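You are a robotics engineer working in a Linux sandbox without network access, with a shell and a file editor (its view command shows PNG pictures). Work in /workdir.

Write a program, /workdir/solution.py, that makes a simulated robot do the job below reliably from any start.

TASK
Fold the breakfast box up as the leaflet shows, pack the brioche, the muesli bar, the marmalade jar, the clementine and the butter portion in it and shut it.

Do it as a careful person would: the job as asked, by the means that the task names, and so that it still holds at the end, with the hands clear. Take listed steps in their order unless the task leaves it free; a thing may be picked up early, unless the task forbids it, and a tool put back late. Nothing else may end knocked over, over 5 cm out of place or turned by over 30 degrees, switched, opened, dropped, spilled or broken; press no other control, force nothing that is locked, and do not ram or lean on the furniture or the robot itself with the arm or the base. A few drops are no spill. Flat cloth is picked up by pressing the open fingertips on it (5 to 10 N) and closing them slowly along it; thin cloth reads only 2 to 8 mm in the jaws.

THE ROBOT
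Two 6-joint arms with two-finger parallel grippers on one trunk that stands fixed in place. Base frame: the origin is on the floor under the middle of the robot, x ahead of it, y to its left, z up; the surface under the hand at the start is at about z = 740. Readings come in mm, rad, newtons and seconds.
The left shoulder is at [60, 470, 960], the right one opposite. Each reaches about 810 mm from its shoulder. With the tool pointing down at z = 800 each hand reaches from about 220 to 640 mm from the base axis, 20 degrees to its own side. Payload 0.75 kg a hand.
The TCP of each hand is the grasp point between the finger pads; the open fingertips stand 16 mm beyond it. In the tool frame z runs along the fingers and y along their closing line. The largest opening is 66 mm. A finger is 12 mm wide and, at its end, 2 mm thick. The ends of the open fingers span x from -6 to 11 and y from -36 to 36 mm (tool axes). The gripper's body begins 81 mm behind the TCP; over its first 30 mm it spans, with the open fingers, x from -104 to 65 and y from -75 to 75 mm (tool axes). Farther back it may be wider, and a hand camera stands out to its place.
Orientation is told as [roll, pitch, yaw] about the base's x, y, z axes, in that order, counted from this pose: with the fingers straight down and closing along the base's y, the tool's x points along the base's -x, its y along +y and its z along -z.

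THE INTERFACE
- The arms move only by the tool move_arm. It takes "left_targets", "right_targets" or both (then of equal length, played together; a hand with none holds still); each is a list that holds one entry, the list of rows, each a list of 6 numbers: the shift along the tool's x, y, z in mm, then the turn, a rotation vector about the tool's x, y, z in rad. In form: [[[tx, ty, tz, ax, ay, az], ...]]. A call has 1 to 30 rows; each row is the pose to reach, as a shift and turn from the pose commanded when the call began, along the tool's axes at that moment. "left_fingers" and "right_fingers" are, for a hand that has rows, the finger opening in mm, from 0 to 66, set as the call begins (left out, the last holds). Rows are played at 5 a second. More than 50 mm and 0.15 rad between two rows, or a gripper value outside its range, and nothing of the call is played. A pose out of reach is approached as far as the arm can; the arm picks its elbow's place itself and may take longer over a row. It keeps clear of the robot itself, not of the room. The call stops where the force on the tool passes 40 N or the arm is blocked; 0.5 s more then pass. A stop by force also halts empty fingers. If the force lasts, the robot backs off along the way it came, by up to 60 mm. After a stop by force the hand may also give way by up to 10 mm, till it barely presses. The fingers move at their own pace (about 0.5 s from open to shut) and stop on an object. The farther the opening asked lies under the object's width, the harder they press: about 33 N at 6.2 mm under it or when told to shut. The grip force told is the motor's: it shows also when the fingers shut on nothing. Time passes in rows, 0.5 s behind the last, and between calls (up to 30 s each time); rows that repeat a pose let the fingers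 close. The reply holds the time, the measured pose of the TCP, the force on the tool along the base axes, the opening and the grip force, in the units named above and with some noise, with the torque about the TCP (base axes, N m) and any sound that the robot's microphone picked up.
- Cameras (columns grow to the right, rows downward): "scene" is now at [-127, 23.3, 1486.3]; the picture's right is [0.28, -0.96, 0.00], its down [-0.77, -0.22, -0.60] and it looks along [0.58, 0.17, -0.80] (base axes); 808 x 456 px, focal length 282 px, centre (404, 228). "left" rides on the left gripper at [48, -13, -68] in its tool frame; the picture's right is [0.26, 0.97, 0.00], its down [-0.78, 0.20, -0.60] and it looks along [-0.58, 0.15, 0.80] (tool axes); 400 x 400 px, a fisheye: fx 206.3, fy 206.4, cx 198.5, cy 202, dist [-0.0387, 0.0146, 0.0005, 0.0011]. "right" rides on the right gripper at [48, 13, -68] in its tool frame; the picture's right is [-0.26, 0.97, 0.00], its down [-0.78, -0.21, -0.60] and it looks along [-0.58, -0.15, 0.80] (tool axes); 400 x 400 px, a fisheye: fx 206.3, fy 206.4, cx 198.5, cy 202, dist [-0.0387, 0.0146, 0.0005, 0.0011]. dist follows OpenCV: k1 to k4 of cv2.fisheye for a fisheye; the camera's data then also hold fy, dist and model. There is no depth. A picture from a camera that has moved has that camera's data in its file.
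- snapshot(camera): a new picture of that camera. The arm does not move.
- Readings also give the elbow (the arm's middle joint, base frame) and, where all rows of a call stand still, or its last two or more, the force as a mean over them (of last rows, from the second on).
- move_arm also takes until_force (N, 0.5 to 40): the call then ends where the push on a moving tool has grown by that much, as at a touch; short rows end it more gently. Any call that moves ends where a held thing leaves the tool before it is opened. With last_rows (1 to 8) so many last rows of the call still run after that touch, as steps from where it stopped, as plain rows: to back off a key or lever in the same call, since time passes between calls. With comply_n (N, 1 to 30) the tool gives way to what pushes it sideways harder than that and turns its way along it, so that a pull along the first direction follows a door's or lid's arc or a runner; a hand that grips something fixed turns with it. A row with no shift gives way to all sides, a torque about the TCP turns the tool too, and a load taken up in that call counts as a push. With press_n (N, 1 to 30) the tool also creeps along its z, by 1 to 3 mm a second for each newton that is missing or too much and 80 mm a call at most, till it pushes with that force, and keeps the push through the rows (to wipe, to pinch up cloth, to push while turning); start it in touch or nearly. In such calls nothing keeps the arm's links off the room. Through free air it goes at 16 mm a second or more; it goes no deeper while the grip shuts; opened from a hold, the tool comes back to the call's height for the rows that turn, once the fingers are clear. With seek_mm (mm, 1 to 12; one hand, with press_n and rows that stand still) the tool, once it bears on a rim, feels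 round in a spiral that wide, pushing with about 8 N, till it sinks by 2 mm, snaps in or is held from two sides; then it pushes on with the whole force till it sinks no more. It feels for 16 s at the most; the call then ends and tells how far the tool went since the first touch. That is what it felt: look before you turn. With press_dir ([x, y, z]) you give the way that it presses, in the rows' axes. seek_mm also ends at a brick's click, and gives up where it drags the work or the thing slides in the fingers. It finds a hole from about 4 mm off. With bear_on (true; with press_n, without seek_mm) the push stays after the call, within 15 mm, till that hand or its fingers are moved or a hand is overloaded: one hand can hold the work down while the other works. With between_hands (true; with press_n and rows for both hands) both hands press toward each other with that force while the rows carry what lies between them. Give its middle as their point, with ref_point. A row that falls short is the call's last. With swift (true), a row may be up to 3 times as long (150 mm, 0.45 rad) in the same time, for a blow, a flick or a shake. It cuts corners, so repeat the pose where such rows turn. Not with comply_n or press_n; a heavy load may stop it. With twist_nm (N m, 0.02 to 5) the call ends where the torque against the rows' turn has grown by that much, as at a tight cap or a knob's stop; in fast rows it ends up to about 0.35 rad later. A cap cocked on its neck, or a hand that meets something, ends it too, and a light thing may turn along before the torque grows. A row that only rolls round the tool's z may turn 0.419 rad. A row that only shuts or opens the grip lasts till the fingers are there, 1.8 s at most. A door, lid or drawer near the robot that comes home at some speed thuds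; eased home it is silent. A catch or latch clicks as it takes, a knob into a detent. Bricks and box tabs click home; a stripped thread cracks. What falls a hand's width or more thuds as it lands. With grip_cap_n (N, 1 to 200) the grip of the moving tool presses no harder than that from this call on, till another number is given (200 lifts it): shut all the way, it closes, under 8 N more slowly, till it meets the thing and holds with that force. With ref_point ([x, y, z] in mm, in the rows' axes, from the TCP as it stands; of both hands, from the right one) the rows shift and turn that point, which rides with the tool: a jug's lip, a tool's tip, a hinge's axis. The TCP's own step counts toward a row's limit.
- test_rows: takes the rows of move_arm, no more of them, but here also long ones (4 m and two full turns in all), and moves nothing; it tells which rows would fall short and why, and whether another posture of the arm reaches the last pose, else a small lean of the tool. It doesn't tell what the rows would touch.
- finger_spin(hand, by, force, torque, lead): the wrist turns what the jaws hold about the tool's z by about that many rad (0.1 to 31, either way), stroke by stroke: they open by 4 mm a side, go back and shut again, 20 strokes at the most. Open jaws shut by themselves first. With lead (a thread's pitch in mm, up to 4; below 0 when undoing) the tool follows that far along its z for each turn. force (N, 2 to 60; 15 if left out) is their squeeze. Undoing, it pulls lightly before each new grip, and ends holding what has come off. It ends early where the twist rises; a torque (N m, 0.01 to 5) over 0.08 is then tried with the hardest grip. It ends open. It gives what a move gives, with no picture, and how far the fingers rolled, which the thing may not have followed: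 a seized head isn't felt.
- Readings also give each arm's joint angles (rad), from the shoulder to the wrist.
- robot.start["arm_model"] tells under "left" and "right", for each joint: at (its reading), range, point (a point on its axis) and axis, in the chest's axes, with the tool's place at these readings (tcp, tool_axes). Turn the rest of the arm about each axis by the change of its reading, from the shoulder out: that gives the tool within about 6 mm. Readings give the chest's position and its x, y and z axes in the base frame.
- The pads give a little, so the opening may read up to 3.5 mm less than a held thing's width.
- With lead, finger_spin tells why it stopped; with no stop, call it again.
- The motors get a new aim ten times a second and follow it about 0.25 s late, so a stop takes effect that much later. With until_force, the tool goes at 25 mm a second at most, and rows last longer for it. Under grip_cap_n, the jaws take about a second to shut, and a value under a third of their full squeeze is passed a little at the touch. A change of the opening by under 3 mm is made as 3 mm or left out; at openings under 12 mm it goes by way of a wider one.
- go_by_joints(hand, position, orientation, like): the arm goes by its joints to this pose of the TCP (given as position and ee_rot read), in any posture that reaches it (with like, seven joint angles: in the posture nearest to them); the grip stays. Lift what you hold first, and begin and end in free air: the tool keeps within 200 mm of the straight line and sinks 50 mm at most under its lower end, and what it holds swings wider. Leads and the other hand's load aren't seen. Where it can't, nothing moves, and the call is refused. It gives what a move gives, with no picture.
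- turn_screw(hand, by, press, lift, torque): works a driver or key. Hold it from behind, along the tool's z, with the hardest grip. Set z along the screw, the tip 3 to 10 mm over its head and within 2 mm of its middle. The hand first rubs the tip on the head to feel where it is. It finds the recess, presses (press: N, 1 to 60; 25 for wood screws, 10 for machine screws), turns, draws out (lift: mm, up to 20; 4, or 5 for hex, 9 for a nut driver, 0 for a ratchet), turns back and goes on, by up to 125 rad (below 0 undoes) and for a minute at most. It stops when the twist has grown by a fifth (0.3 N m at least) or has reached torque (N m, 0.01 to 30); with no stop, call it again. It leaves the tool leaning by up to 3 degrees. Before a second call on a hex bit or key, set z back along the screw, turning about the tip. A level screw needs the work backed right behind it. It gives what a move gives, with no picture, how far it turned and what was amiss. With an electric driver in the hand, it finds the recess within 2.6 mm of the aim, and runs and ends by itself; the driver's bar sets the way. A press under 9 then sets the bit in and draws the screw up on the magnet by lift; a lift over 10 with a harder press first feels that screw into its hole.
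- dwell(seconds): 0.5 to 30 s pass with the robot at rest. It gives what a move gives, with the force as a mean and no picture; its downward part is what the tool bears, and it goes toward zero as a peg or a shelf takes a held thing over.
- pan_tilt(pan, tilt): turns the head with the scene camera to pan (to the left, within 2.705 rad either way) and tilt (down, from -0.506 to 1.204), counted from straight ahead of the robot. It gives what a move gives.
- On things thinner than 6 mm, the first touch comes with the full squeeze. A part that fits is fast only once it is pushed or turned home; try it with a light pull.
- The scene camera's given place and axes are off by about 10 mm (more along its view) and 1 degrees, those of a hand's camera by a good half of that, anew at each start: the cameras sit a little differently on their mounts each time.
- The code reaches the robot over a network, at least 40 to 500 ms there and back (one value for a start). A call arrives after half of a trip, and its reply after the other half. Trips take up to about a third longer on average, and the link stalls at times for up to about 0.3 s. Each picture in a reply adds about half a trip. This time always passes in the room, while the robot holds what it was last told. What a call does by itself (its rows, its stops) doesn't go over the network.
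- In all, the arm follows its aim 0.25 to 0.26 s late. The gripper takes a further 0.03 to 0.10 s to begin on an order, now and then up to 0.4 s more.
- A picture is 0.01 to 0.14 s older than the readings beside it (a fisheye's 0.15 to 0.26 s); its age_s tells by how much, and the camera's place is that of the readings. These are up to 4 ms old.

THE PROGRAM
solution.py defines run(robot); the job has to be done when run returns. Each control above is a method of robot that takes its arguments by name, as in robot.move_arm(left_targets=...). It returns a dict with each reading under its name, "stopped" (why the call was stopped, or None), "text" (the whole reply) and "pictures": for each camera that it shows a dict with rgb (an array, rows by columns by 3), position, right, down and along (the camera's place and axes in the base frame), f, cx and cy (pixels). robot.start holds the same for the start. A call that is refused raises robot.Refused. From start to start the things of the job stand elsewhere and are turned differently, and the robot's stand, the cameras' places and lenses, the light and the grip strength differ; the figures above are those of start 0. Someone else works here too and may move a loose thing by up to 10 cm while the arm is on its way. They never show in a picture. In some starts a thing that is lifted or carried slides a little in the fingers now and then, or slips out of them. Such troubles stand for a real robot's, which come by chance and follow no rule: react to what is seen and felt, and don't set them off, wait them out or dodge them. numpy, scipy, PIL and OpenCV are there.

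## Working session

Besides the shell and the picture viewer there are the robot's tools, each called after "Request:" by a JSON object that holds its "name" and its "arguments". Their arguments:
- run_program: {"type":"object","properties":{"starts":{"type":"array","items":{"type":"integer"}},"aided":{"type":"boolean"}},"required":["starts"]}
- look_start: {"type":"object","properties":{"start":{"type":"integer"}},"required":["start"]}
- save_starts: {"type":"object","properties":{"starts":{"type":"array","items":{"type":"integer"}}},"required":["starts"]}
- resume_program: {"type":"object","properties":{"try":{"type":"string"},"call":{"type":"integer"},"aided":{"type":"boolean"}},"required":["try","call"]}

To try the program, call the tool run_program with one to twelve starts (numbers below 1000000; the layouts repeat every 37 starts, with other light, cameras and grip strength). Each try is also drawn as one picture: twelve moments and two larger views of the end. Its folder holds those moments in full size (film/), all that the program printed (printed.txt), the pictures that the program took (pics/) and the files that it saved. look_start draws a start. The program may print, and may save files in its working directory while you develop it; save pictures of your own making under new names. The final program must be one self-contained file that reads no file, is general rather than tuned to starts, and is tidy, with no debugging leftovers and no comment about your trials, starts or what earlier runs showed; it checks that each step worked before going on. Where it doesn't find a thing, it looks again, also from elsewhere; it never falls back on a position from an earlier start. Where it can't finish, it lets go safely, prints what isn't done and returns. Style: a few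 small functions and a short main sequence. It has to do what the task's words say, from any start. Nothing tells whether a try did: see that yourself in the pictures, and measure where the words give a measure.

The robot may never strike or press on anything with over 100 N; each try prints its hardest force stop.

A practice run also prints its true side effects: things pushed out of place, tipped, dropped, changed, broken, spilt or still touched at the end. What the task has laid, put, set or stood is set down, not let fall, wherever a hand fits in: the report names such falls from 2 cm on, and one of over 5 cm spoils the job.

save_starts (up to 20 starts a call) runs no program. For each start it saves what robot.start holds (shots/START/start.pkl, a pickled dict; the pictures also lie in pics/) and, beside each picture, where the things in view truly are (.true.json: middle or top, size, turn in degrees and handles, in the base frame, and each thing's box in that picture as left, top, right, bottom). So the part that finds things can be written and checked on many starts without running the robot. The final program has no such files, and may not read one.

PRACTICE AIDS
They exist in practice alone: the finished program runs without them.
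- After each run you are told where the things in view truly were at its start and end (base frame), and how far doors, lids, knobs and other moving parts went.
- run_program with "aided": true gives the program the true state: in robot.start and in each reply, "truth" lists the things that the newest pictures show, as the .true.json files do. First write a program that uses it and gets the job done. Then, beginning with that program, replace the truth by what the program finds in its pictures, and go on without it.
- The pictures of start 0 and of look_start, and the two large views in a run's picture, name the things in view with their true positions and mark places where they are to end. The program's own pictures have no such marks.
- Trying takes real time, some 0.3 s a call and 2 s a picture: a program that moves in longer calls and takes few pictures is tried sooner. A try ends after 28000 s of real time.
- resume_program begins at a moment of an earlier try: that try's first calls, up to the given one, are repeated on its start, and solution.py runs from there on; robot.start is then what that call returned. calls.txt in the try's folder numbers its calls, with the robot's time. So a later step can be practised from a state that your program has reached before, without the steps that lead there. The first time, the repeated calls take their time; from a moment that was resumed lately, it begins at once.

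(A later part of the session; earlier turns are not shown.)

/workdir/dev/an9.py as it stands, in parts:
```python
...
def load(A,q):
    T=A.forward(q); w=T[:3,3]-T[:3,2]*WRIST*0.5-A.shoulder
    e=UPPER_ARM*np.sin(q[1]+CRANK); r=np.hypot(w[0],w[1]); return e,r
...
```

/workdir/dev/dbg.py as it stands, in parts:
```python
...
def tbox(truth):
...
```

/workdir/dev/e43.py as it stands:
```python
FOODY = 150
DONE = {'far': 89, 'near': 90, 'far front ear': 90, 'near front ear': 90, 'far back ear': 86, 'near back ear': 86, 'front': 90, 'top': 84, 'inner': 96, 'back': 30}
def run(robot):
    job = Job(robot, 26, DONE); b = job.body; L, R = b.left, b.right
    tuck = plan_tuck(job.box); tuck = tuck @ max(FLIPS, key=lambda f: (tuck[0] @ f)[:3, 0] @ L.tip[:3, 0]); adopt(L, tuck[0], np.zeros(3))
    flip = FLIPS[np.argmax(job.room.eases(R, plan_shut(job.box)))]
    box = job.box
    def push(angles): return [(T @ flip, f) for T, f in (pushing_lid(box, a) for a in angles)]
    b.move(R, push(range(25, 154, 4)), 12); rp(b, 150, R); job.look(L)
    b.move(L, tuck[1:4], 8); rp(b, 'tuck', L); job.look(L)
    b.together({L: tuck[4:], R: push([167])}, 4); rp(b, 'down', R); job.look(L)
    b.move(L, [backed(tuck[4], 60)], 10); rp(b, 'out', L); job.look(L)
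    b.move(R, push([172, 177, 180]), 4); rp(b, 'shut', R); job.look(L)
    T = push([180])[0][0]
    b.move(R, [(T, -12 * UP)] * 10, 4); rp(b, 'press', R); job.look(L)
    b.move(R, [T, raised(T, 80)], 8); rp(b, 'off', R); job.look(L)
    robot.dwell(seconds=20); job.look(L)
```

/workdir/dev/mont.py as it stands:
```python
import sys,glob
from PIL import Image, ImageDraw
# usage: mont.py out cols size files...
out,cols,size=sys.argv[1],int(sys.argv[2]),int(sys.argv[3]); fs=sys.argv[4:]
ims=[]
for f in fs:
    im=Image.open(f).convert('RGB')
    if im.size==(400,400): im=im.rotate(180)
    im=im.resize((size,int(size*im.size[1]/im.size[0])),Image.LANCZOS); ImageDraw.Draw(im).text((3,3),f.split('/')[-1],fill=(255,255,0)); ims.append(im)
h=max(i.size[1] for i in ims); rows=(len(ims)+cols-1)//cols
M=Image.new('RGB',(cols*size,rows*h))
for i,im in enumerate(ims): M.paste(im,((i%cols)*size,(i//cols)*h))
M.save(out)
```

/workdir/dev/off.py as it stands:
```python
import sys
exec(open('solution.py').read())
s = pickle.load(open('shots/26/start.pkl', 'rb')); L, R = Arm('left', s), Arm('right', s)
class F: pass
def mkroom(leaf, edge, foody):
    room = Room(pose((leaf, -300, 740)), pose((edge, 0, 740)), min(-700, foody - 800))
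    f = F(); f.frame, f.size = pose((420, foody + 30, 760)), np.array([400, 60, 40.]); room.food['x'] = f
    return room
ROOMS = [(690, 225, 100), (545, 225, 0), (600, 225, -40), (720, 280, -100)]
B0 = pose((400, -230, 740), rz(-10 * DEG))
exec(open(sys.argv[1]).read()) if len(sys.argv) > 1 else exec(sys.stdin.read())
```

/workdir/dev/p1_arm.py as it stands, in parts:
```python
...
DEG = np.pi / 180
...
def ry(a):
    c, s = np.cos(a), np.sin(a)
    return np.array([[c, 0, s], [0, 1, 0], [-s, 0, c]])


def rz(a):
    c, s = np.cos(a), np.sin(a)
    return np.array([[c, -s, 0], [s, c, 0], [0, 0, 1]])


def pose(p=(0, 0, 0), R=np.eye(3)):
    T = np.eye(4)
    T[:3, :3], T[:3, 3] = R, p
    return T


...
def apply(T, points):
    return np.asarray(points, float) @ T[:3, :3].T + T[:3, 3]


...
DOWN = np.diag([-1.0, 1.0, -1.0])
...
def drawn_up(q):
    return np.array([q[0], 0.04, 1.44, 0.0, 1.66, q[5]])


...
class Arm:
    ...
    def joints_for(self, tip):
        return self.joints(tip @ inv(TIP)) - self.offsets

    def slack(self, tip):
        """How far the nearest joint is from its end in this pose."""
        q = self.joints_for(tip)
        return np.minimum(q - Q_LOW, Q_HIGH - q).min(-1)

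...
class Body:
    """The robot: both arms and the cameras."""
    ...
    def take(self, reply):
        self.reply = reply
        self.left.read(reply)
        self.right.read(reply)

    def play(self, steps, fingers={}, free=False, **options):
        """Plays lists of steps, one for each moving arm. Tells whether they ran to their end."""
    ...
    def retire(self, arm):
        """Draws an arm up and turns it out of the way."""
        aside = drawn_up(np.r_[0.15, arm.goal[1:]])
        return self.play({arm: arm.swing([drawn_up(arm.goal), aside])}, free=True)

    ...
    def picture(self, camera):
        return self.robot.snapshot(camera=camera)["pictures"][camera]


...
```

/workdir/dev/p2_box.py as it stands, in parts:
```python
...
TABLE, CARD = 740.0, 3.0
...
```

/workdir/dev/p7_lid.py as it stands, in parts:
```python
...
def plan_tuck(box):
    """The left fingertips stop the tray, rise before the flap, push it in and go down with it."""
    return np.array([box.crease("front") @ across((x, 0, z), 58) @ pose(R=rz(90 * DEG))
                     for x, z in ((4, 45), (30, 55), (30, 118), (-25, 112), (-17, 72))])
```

View /workdir/runs/087_start26/film.png

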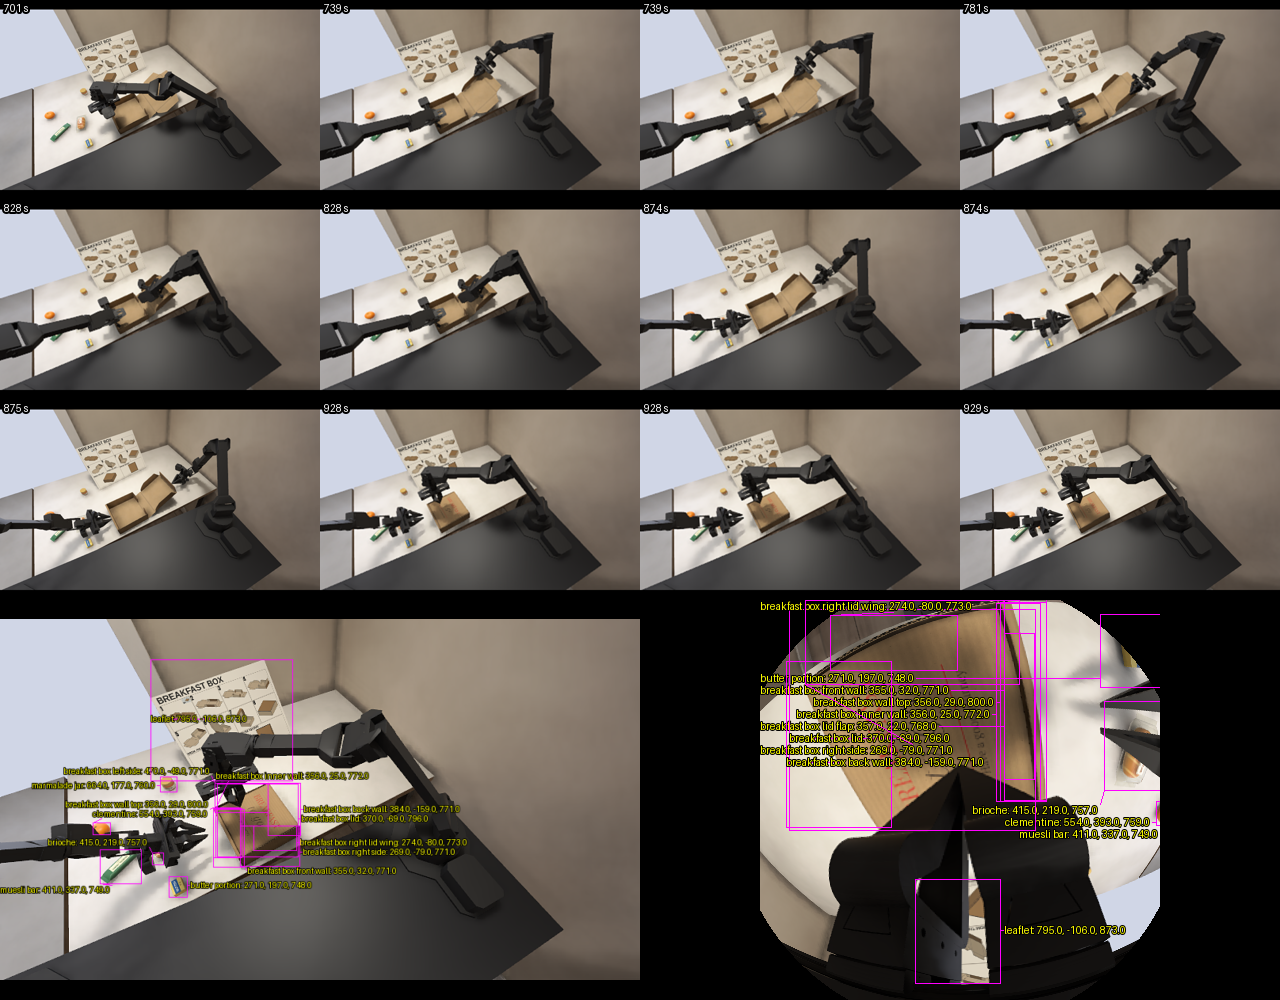

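```bash
cd /workdir; sed -i 's/(-25, 112), (-17, 72)/(-29, 114), (-18, 74)/' dev/p7_lid.py
cat dev/vis0.py dev/fingfit.py dev/flatfit.py dev/e_cal.py; ls runs/005_start26 runs/005_start26/pics | head -40; nproc; free -g | head -2
```

```text
import numpy as np, cv2, json
from scipy.spatial.transform import Rotation as Rot
from scipy.optimize import least_squares
def load(path):
    p=json.load(open(path[:-4]+'.json')); p['rgb']=cv2.imread(path)[:,:,::-1].copy()
    return p
def camT(p):
    T=np.eye(4); T[:3,:3]=np.array([p['right'],p['down'],p['along']]).T; T[:3,3]=p['position']
    U,_,V=np.linalg.svd(T[:3,:3]); T[:3,:3]=U@V
    return T
def proj(p,T,X):
    c=(X-T[:3,3])@T[:3,:3]
    if 'dist' not in p: return np.stack([p['cx']+p['f']*c[...,0]/c[...,2],p['cy']+p['f']*c[...,1]/c[...,2]],-1)
    r=np.hypot(c[...,0],c[...,1])+1e-9; t=np.arctan2(r,c[...,2]); k=p['dist']; t2=t*t
    d=t*(1+t2*(k[0]+t2*(k[1]+t2*(k[2]+t2*k[3]))))/r
    return np.stack([p['cx']+p['f']*d*c[...,0],p['cy']+p['fy']*d*c[...,1]],-1)
def boxT(x,y,yawdeg,z=740):
    T=np.eye(4); T[:3,:3]=Rot.from_euler('z',yawdeg-180,degrees=True).as_matrix(); T[:3,3]=[x,y,z]; return T
def rect(p,Tc,u0,u1,v0,v1,s=2,z=3):
    # picture: up = +u, left = +v
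    v,u=np.meshgrid(np.arange(v1,v0,-1/s),np.arange(u1,u0,-1/s))
    m=proj(p,Tc,np.stack([u,v,0*u+z],-1)).astype(np.float32)
    return cv2.remap(p['rgb'],m[...,0],m[...,1],cv2.INTER_CUBIC)
import sys; sys.path.insert(0,'dev')
from p1_arm import *; from vis0 import proj,camT
import pickle
np.set_printoptions(suppress=True,precision=2,linewidth=200)
M0={'left':pose([47,-13.3,-66.8],Rotation.from_matrix([[0.2548,-0.7764,-0.5764],[0.967,0.2041,0.1525],[0,-0.5963,0.8028]]).as_matrix()),
'right':pose([47,13.3,-67.9],Rotation.from_matrix([[-0.2566,-0.7757,-0.5766],[0.9665,-0.2055,-0.1536],[0,-0.5967,0.8025]]).as_matrix())}
groups=[]
for s in (12,26):
    log=pickle.load(open(f'runs/005_start{s}/log.pkl','rb'))
    for h in M0: groups.append((h,[(e['pic'],e['r'][h+'_opening']) for e in log if e['h']==h and e['tag']=='open' and e['r'][h+'_opening']>20]))
for s in range(37):
    d=pickle.load(open(f'shots/{s}/start.pkl','rb'))
    for h in M0: groups.append((h,[(d['pictures'][h],66)]))
X0=np.array([[8.2,.5,16.4],[22,20,-35],[0,0,15],[-24,6,-45],[8.2,0,16.4],[0,0,15.5]])
t=[np.linspace(.04,.75,14),np.linspace(.04,.9,18),np.linspace(.25,.75,3)]
def pts(X,o):
    P=[];D=[];I=[]
    for s in(-1,1):
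        Y=(X+[0,o/2,0])*[1,s,1]
        for k in range(3):
            a,b=Y[2*k],Y[2*k+1]; P.append(a+t[k][:,None]*(b-a)); D.append(np.tile(unit(b-a)*s*(1 if k==0 else -1),(len(t[k]),1)))
    return np.vstack(P),np.vstack(D)
def samp(im,q): return cv2.remap(im,q[...,0].astype(np.float32),q[...,1].astype(np.float32),cv2.INTER_LINEAR)
def nrm(p,M,P,D):
    a=proj(p,M,P); d=unit(proj(p,M,P+D)-a); return a,np.c_[d[:,1],-d[:,0]]
def gray(p): return cv2.GaussianBlur(p['rgb'].astype(np.float32).mean(-1),(0,0),.7)
def coarse(h,G,X):
    g=np.stack(np.meshgrid(*[np.arange(-12,12.1,1.5)]*3),-1).reshape(-1,3); sc=0
    for p,o in G:
        P,D=pts(X,o); a,n=nrm(p,M0[h],P,D); q=proj(p,M0[h],P[None]-g[:,None]); im=np.log(gray(p)+10)
        sc=sc+np.clip(samp(im,q+3*n)-samp(im,q-3*n),-.5,.6).mean(1)
    return np.r_[g[sc.argmax()],0,0,0]
def mount(h,z): return pose(M0[h][:3,3]+z[:3],nudge(z)[:3,:3]@M0[h][:3,:3])
def match(p,M,X,o,rng):
    P,D=pts(X,o); a,n=nrm(p,M,P,D); s=np.arange(-rng-1,rng+1.01,.125)
    c=samp(gray(p),a[:,None]+n[:,None]*s[:,None]); g=(c[:,16:]-c[:,:-16])*(c[:,:-16]<110); k=g.argmax(1)
    return (g.max(1)>15)&(k>0)&(k<g.shape[1]-1),a+n*s[8:-8][k][:,None],n
X=X0.copy(); Z=np.array([coarse(h,G,X) for h,G in groups])
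for it,rng in enumerate([8,6,4,3,2,2]):
    MM=[[match(p,mount(h,z),X,o,rng) for p,o in G] for (h,G),z in zip(groups,Z)]
    def res(i,X,z):
        h,G=groups[i]
        return np.concatenate([((proj(p,mount(h,z),pts(X,o)[0][ok])-q[ok])*n[ok]).sum(1) for (p,o),(ok,q,n) in zip(G,MM[i])]+[z*[.1,.1,.1,.3,.3,.3]])
    for _ in range(3):
        N=18+6*len(Z); H=np.zeros((N,N)); gr=np.zeros(N); allr=[]
        for i in range(len(Z)):
            v=np.r_[X.ravel(),Z[i]]; f=lambda v:res(i,v[:18].reshape(6,3),v[18:]); r=f(v); allr.append(r[:-6])
            J=np.array([(f(v+.01*e)-r)/.01 for e in np.eye(24)]).T; w=1/(1+(r/max(.5,rng/5))**2); w[-6:]=1
            ix=np.r_[0:18,18+6*i:24+6*i]; H[np.ix_(ix,ix)]+=J.T@(J*w[:,None]); gr[ix]+=J.T@(w*r)
        pw=np.array([.01,.01,5]*4+[5,.01,.01]*2); H[:18,:18]+=np.diag(pw); gr[:18]+=pw*(X-X0).ravel()
        d=-np.linalg.solve(H,gr); X=X+d[:18].reshape(6,3); Z=Z+d[18:].reshape(-1,6)
    print(it,np.median(np.abs(np.concatenate(allr))),min(map(len,allr)))
print(X); print(Z[:4]); print(Z[4::2].mean(0),Z[5::2].mean(0),Z[4:].std(0)); print(Z[4+24:4+26],Z[4+52:4+54])
print(np.array([np.median(np.abs(r)) for r in allr]))
from vis0 import *
from scipy.ndimage import map_coordinates
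ch=[[(0,217.7),(40,217.7)],[(41,220.7),(73,220.7)],[(74,217.7),(95.9,217.7),(98.7,161.5)],[(105,153.3),(147.6,153.3),(157.7,133.2),(157.7,93.2)],[(159.6,93.2),(159.6,-93.2)],[(157.7,-93.2),(157.7,-133.2),(147.6,-153.3),(105,-153.3)],
 [(99,-160.3),(118,-169.7),(135,-192.3),(147,-216.2),(147,-311.7),(97,-331.6)],[(92.5,-337.6),(80.5,-387.8),(0,-387.8)]]
S=[(np.array(a),np.array(b)) for c in ch for a,b in zip(c,c[1:])]; S+=[(b*[-1,1],a*[-1,1]) for a,b in S]
P=[];D=[]
for a,b in S:
    n=max(2,int(np.linalg.norm(a-b)/3)); t=(np.arange(n)+.5)/n; P.append(a+t[:,None]*(b-a)); D.append(np.tile((b-a)/np.linalg.norm(b-a),(n,1)))
FP=np.c_[np.vstack(P),np.full(sum(map(len,P)),3.)]; FD=np.c_[np.vstack(D),np.zeros(len(FP))]; FO=np.c_[-FD[:,1],FD[:,0],0*FD[:,0]]
def ex(T,d):
    A=np.eye(4);A[:3,:3]=Rot.from_rotvec(d[3:]/200).as_matrix();A[:3,3]=d[:3]; return T@A
def flatmatch(p,im,T,rng):
    P=FP.copy(); P[((T[:3,3]-P)*FO).sum(1)>0,2]=0
    a=proj(p,T,P); o=proj(p,T,P+FO)-a; t=proj(p,T,P+FD)-a; t/=np.linalg.norm(t,axis=1)[:,None]
    n=np.c_[-t[:,1],t[:,0]]; n*=np.sign((n*o).sum(1))[:,None]
    s=np.arange(-rng-2,rng+2.01,.25); q=(a[:,None]+n[:,None]*s[None,:,None]).astype(np.float32)
    c=np.stack([map_coordinates(im[...,k],[q[...,1],q[...,0]],order=1) for k in range(3)],-1)
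    ch=(c[...,0]-c[...,2])/(c.sum(-1)+10); bl=c[...,2]
    g=(bl[:,12:-4]-bl[:,4:-12])*((ch[:,:-16]-ch[:,16:])>.06)*(c[:,16:].sum(-1)>150)
    k=g.argmax(1); ok=(g.max(1)>8)&(k>0)&(k<g.shape[1]-1)
    return P[ok],(a+n*s[8:-8][k][:,None])[ok],n[ok]
def flatfit(p,T,rs=(30,20,10,4,3)):
    im=cv2.GaussianBlur(p['rgb'].astype(np.float32),(0,0),.7)
    for rng in rs:
        P,q,n=flatmatch(p,im,T,rng)
        s=least_squares(lambda d:np.r_[((proj(p,ex(T,d),P)-q)*n).sum(1),d*.02*rng],np.zeros(6),loss='cauchy',f_scale=max(.5,rng/6),max_nfev=15); T=ex(T,s.x)
    return T,len(P),np.median(np.abs(s.fun)),(P,q,n)
import sys,glob; sys.path.insert(0,'dev')
from flatfit import *; from p1_arm import *; import pickle
np.set_printoptions(suppress=True,precision=1,linewidth=200)
M0={'left':pose([47,-13.3,-66.8],Rotation.from_matrix([[0.2548,-0.7764,-0.5764],[0.967,0.2041,0.1525],[0,-0.5963,0.8028]]).as_matrix()),
'right':pose([47,13.3,-67.9],Rotation.from_matrix([[-0.2566,-0.7757,-0.5766],[0.9665,-0.2055,-0.1536],[0,-0.5967,0.8025]]).as_matrix())}
def mount(h,z): z=np.array(z); return pose(M0[h][:3,3]+z[:3]+[.8,0,-.6],nudge(z)[:3,:3]@M0[h][:3,:3])
MT={(12,'left'):mount('left',[6.43,-1.05,-3.63,-.57,1.6,-1.07]),(12,'right'):mount('right',[-1.29,-6.2,7.33,1.42,.71,-.07]),(26,'left'):mount('left',[-1.57,1.91,.28,-1.56,.17,-.65]),(26,'right'):mount('right',[3.31,-1.45,-6.29,.66,.64,2.2])}
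if __name__=='__main__':
  out=pickle.load(open('dev/armdata.pkl','rb'))
  for (s,h),E in out.items():
    A=Arm(h,pickle.load(open(f'shots/{s}/start.pkl','rb'))); Q=[A.joints(e['read']) for e in E]
    def res(z):
        r=[]
        for e,q in zip(E,Q):
            T=A.forward(q+z[:6]/1000)@TIP; X=e['cam']@inv(MT[s,h])@TIP
            r.append(np.r_[X[:3,3]-T[:3,3],rotvec(X[:3,:3]@T[:3,:3].T)*150])
        return np.ravel(r)
    o=least_squares(res,np.zeros(6),loss='soft_l1'); print(s,h,o.x.round(1).tolist(),o.fun.reshape(-1,6).mean(0),o.fun.reshape(-1,6).std(0))
  B=boxT(323,-70,-174)
  for f,o in zip(sorted(glob.glob('runs/008_start12/pics/*_right.png'))[1:4],(64.2,58.2,56.8)):
    p=load(f); T=flatfit(p,inv(B)@camT(p))[0]@inv(MT[12,'right'])
    print(apply(T,[[x,s*o/2,16] for s in(-1,1) for x in(-2,9)]).ravel())
runs/005_start26:
calls.txt
film
film.png
log.pkl
pics
printed.txt
solution.py

runs/005_start26/pics:
000_left.json
000_left.png
000_right.json
000_right.png
000_scene.json
000_scene.png
005_left.json
005_left.png
009_left.json
009_left.png
013_left.json
013_left.png
017_left.json
017_left.png
020_left.json
020_left.png
024_left.json
024_left.png
028_left.json
028_left.png
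032_left.json
032_left.png
036_left.json
036_left.png
040_left.json
040_left.png
043_left.json
043_left.png
047_left.json
047_left.png
2
               total        used        free      shared  buff/cache   available
Mem:               3           0           3           0           0           3
```

```bash
cd /workdir; python dev/mont.py view/m.png 3 560 $(for i in 0 3 7 11 16 22 29 33 36; do ls shots/$i/pics/*scene.png; done); python - <<'E'
import pickle,numpy as np
np.set_printoptions(suppress=True,precision=2,linewidth=200)
for s in range(0,37,4):
    d=pickle.load(open(f'shots/{s}/start.pkl','rb')); p=d['pictures']
    print(s,np.array(p['scene']['position']),np.array(p['scene']['along']),p['scene']['f'],p['scene']['cx'],p['left']['f'],p['left']['cx'],p['left']['dist'],d['left_position'],d['right_position'])
print(d.keys(),p['scene'].keys(),p['left'].keys())
E
```

```text
0 [-127.    23.3 1486.3] [ 0.58  0.17 -0.8 ] 281.9 404.0 206.3 198.5 [-0.04  0.01  0.    0.  ] [392.4, 220.9, 1003.4] [284.0, -48.3, 1059.4]
4 [-115.9    0.9 1496.9] [ 0.7   0.01 -0.72] 275.9 404.0 206.3 198.5 [-0.04  0.01  0.    0.  ] [442.0, 350.8, 991.9] [346.0, -65.0, 977.3]
8 [-143.2  -23.8 1471. ] [ 0.41 -0.15 -0.9 ] 294.2 404.0 206.3 198.5 [-0.04  0.01  0.    0.  ] [325.2, 137.6, 1059.8] [355.1, -218.8, 979.8]
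12 [-118.9   16.8 1494.8] [ 0.67  0.13 -0.73] 334.2 404.0 206.3 198.5 [-0.04  0.01  0.    0.  ] [361.8, 297.7, 1049.6] [340.9, -86.3, 974.8]
16 [-132.2    6.5 1477.3] [ 0.51  0.04 -0.86] 314.7 404.0 206.3 198.5 [-0.04  0.01  0.    0.  ] [417.8, 383.6, 987.0] [346.7, -59.8, 997.1]
20 [-116.5   15.5 1498.1] [ 0.69  0.12 -0.71] 278.7 404.0 206.3 198.5 [-0.04  0.01  0.    0.  ] [337.1, 103.1, 1040.4] [413.9, -279.9, 1001.9]
24 [-128.1   43.4 1495.3] [ 0.6   0.33 -0.73] 338.8 404.0 206.3 198.5 [-0.04  0.01  0.    0.  ] [470.7, 365.1, 993.5] [348.0, -52.5, 989.5]
28 [-123.6   -9.8 1487.1] [ 0.61 -0.07 -0.79] 280.6 404.0 206.3 198.5 [-0.04  0.01  0.    0.  ] [308.6, 172.9, 1064.7] [344.5, -71.0, 980.3]
32 [-132.3   11.  1477.7] [ 0.51  0.07 -0.86] 298.0 404.0 206.3 198.5 [-0.04  0.01  0.    0.  ] [355.3, 219.5, 1015.7] [339.4, -91.3, 975.1]
36 [-128.4  -14.4 1482.3] [ 0.55 -0.1  -0.83] 358.8 404.0 206.3 198.5 [-0.04  0.01  0.    0.  ] [386.9, 622.8, 933.6] [420.0, -334.2, 1052.0]
dict_keys(['stopped', 'text', 'time_s', 'left_position', 'left_ee_rot', 'left_contact_force', 'left_torque', 'left_opening', 'left_finger_force', 'left_joint angles', 'left_elbow', 'right_position', 'right_ee_rot', 'right_contact_force', 'right_torque', 'right_opening', 'right_finger_force', 'right_joint angles', 'right_elbow', 'chest position', 'chest axes', 'head pan, tilt', 'pictures', 'arm_model']) dict_keys(['position', 'right', 'down', 'along', 'f', 'cx', 'cy', 'age_s', 'rgb']) dict_keys(['position', 'right', 'down', 'along', 'f', 'cx', 'cy', 'fy', 'dist', 'model', 'age_s', 'rgb'])
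```

View /workdir/view/m.png

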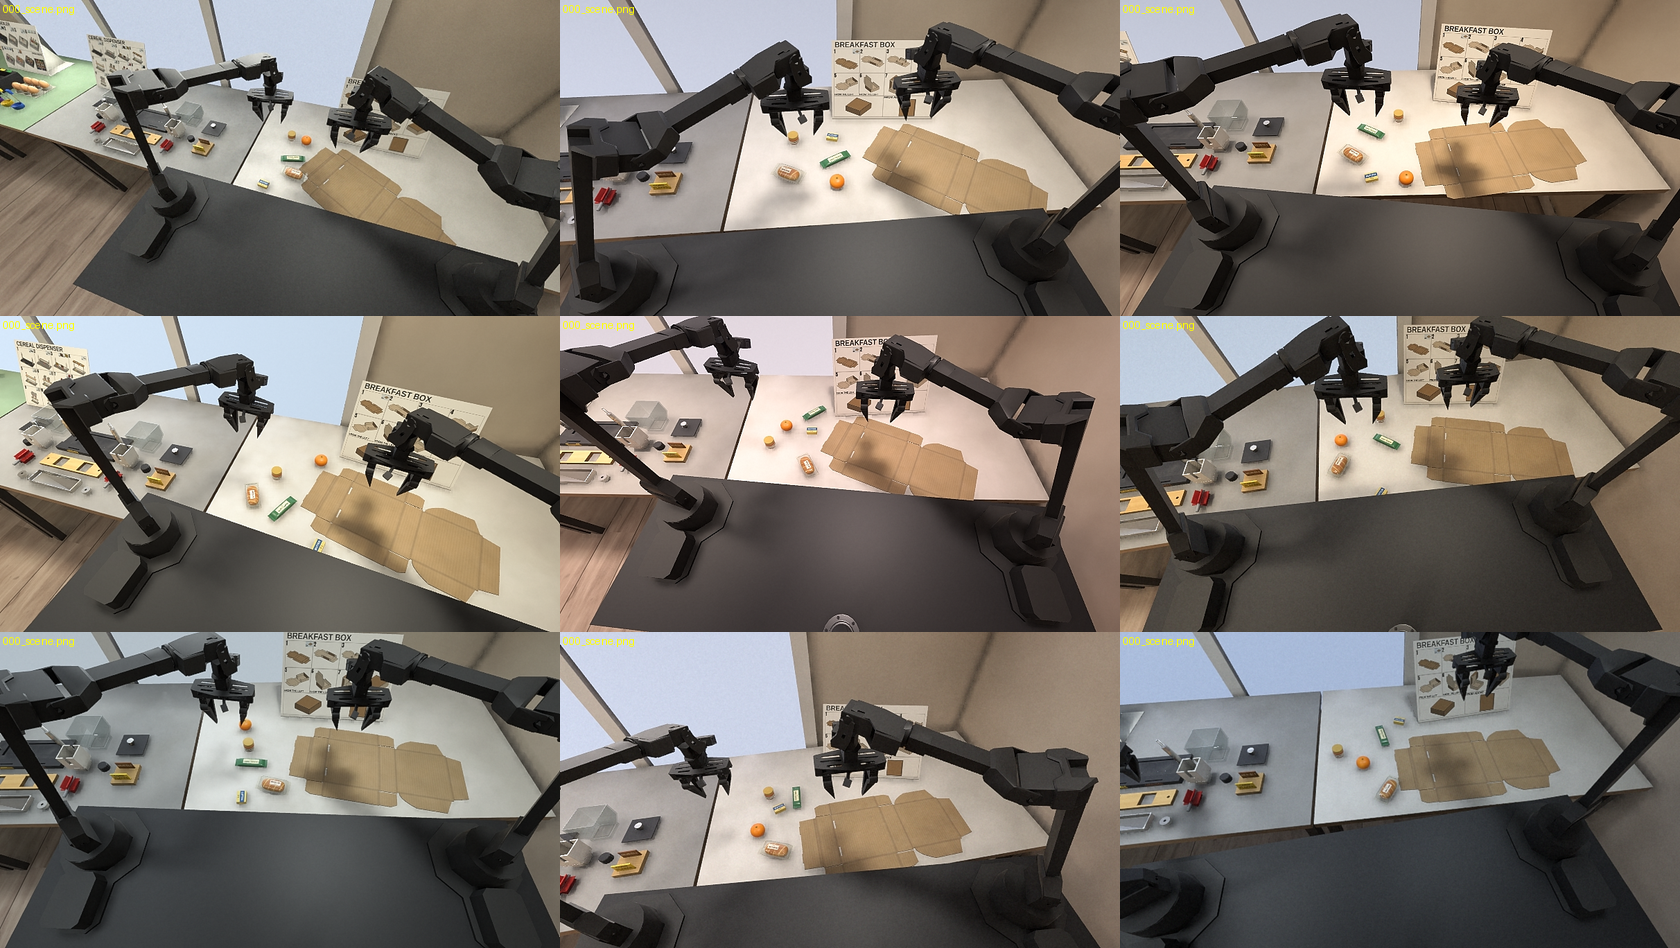

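```bash
cd /workdir; cat > dev/e44.py <<'E'
def viewing(arm, target, swing, height, tilt=0.0):
    """A hand above the table whose camera looks at the target, from this far round it (degrees)."""
    d = (target - arm.shoulder)[:2]
    heading = np.arctan2(d[1], d[0]) + swing * DEG
    out = d - 0.75 * height * rz(heading)[:2, 0]
    out *= np.clip(np.linalg.norm(out), 250, 480 + 3 * tilt) / np.linalg.norm(out)
    p = np.minimum(arm.shoulder[:2] + out, (460, 1000))
    d = target[:2] - p
    return pose((*p, TABLE + height), rz(np.arctan2(d[1], d[0])) @ ry(-tilt * DEG) @ DOWN)

def run(robot):
    b = Body(robot); L, R = b.left, b.right
    b.play({a: a.swing([drawn_up(a.goal), drawn_up(np.r_[0.15, a.goal[1:5], 0])]) for a in (L, R)}, free=True)
    robot.pan_tilt(pan=-0.1, tilt=0.85); robot.dwell(seconds=0.5)
    s = robot.snapshot(camera='scene'); log = dict(scene=s['pictures']['scene'], truth=s['truth'], views=[], start={k: v for k, v in robot.start.items() if k != 'pictures'})
    B = tbox(s['truth'])
    for arm, v in ((L, 60), (R, -60)):
        for swing, height, tilt in ((-40, 210, 0), (0, 130, 20), (40, 210, 0)):
            T = viewing(arm, apply(B, (0, v, 0)), swing, height, tilt)
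            ok = b.play({arm: arm.swing([arm.joints_for(T)])}, {arm: 66}, True)
            b.take(robot.dwell(seconds=0.5))
            log['views'].append(dict(h=arm.name, q=arm.q, o=arm.opening, pic=b.picture(arm.name)))
            if not ok or arm.slack(T) < 0.1: print(arm.name, swing, ok, arm.slack(T))
        b.retire(arm)
    pickle.dump(log, open('log.pkl', 'wb'))
E
./mk dev/e44.py; cat > /tmp/o.py <<'E'
import glob
for s in range(0,37,3):
    tr=json.load(open(glob.glob(f'shots/{s}/pics/*scene.true.json')[0])); tr=tr['things'] if isinstance(tr,dict) else tr
    B=tbox(tr)
    print(s,B[:2,3],[(viewing(a,apply(B,(0,v,0)),*k)[:2,3].round().tolist(),round(float(a.slack(viewing(a,apply(B,(0,v,0)),*k))),1)) for a,v in((L,60),(R,-60)) for k in ((-40, 210, 0), (0, 130, 20), (40, 210, 0))])
E
python dev/off.py /tmp/o.py
```

```text
0 [ 353.4 -138. ] [([376.0, 109.0], 0.8), ([332.0, 3.0], 0.7), ([218.0, 17.0], 0.8), ([167.0, -208.0], 1.0), ([256.0, -261.0], 0.4), ([314.0, -347.0], 1.0)]
3 [ 427.2 -372. ] [([331.0, 74.0], 0.8), ([304.0, -12.0], 0.7), ([219.0, 17.0], 0.8), ([268.0, -332.0], 0.9), ([307.0, -434.0], 0.4), ([299.0, -542.0], 0.9)]
6 [ 346.6 -245. ] [([337.0, 78.0], 0.8), ([297.0, -15.0], 0.7), ([199.0, 10.0], 0.8), ([166.0, -243.0], 0.9), ([262.0, -322.0], 0.4), ([308.0, -437.0], 0.9)]
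9 [ 330.8 -233.6] [([331.0, 74.0], 0.8), ([286.0, -20.0], 0.7), ([185.0, 7.0], 0.8), ([160.0, -241.0], 0.9), ([259.0, -318.0], 0.4), ([307.0, -433.0], 0.9)]
12 [323.  -70.2] [([349.0, 144.0], 0.8), ([270.0, 75.0], 0.5), ([170.0, 48.0], 0.8), ([175.0, -161.0], 1.0), ([269.0, -206.0], 0.4), ([334.0, -287.0], 1.0)]
15 [ 353.8 -221.8] [([345.0, 84.0], 0.8), ([303.0, -12.0], 0.7), ([201.0, 11.0], 0.8), ([177.0, -249.0], 0.9), ([261.0, -322.0], 0.4), ([306.0, -424.0], 0.9)]
18 [ 370.  -245.8] [([343.0, 82.0], 0.8), ([304.0, -12.0], 0.7), ([205.0, 12.0], 0.8), ([199.0, -262.0], 0.9), ([275.0, -342.0], 0.4), ([309.0, -448.0], 0.9)]
21 [ 406.6 -192.6] [([369.0, 103.0], 0.8), ([331.0, 3.0], 0.7), ([225.0, 19.0], 0.8), ([248.0, -231.0], 1.0), ([322.0, -305.0], 0.4), ([356.0, -403.0], 1.0)]
24 [406.1 -31. ] [([431.0, 182.0], 0.8), ([368.0, 99.0], 0.6), ([275.0, 52.0], 0.8), ([227.0, -113.0], 0.9), ([320.0, -161.0], 0.5), ([382.0, -244.0], 0.9)]
27 [ 444.2 -135. ] [([410.0, 142.0], 0.8), ([384.0, 38.0], 0.7), ([276.0, 41.0], 0.8), ([257.0, -183.0], 0.9), ([339.0, -248.0], 0.4), ([384.0, -342.0], 0.9)]
30 [ 363.9 -285.9] [([329.0, 72.0], 0.8), ([291.0, -18.0], 0.7), ([197.0, 10.0], 0.8), ([206.0, -267.0], 0.9), ([286.0, -363.0], 0.4), ([310.0, -484.0], 0.9)]
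33 [ 360.2 -122.4] [([372.0, 105.0], 0.8), ([306.0, 23.0], 0.6), ([201.0, 11.0], 0.8), ([210.0, -191.0], 1.0), ([296.0, -249.0], 0.4), ([349.0, -338.0], 1.0)]
36 [ 425.2 -338.8] [([330.0, 73.0], 0.8), ([298.0, -15.0], 0.7), ([209.0, 14.0], 0.8), ([284.0, -323.0], 1.0), ([326.0, -418.0], 0.4), ([323.0, -521.0], 1.0)]
```

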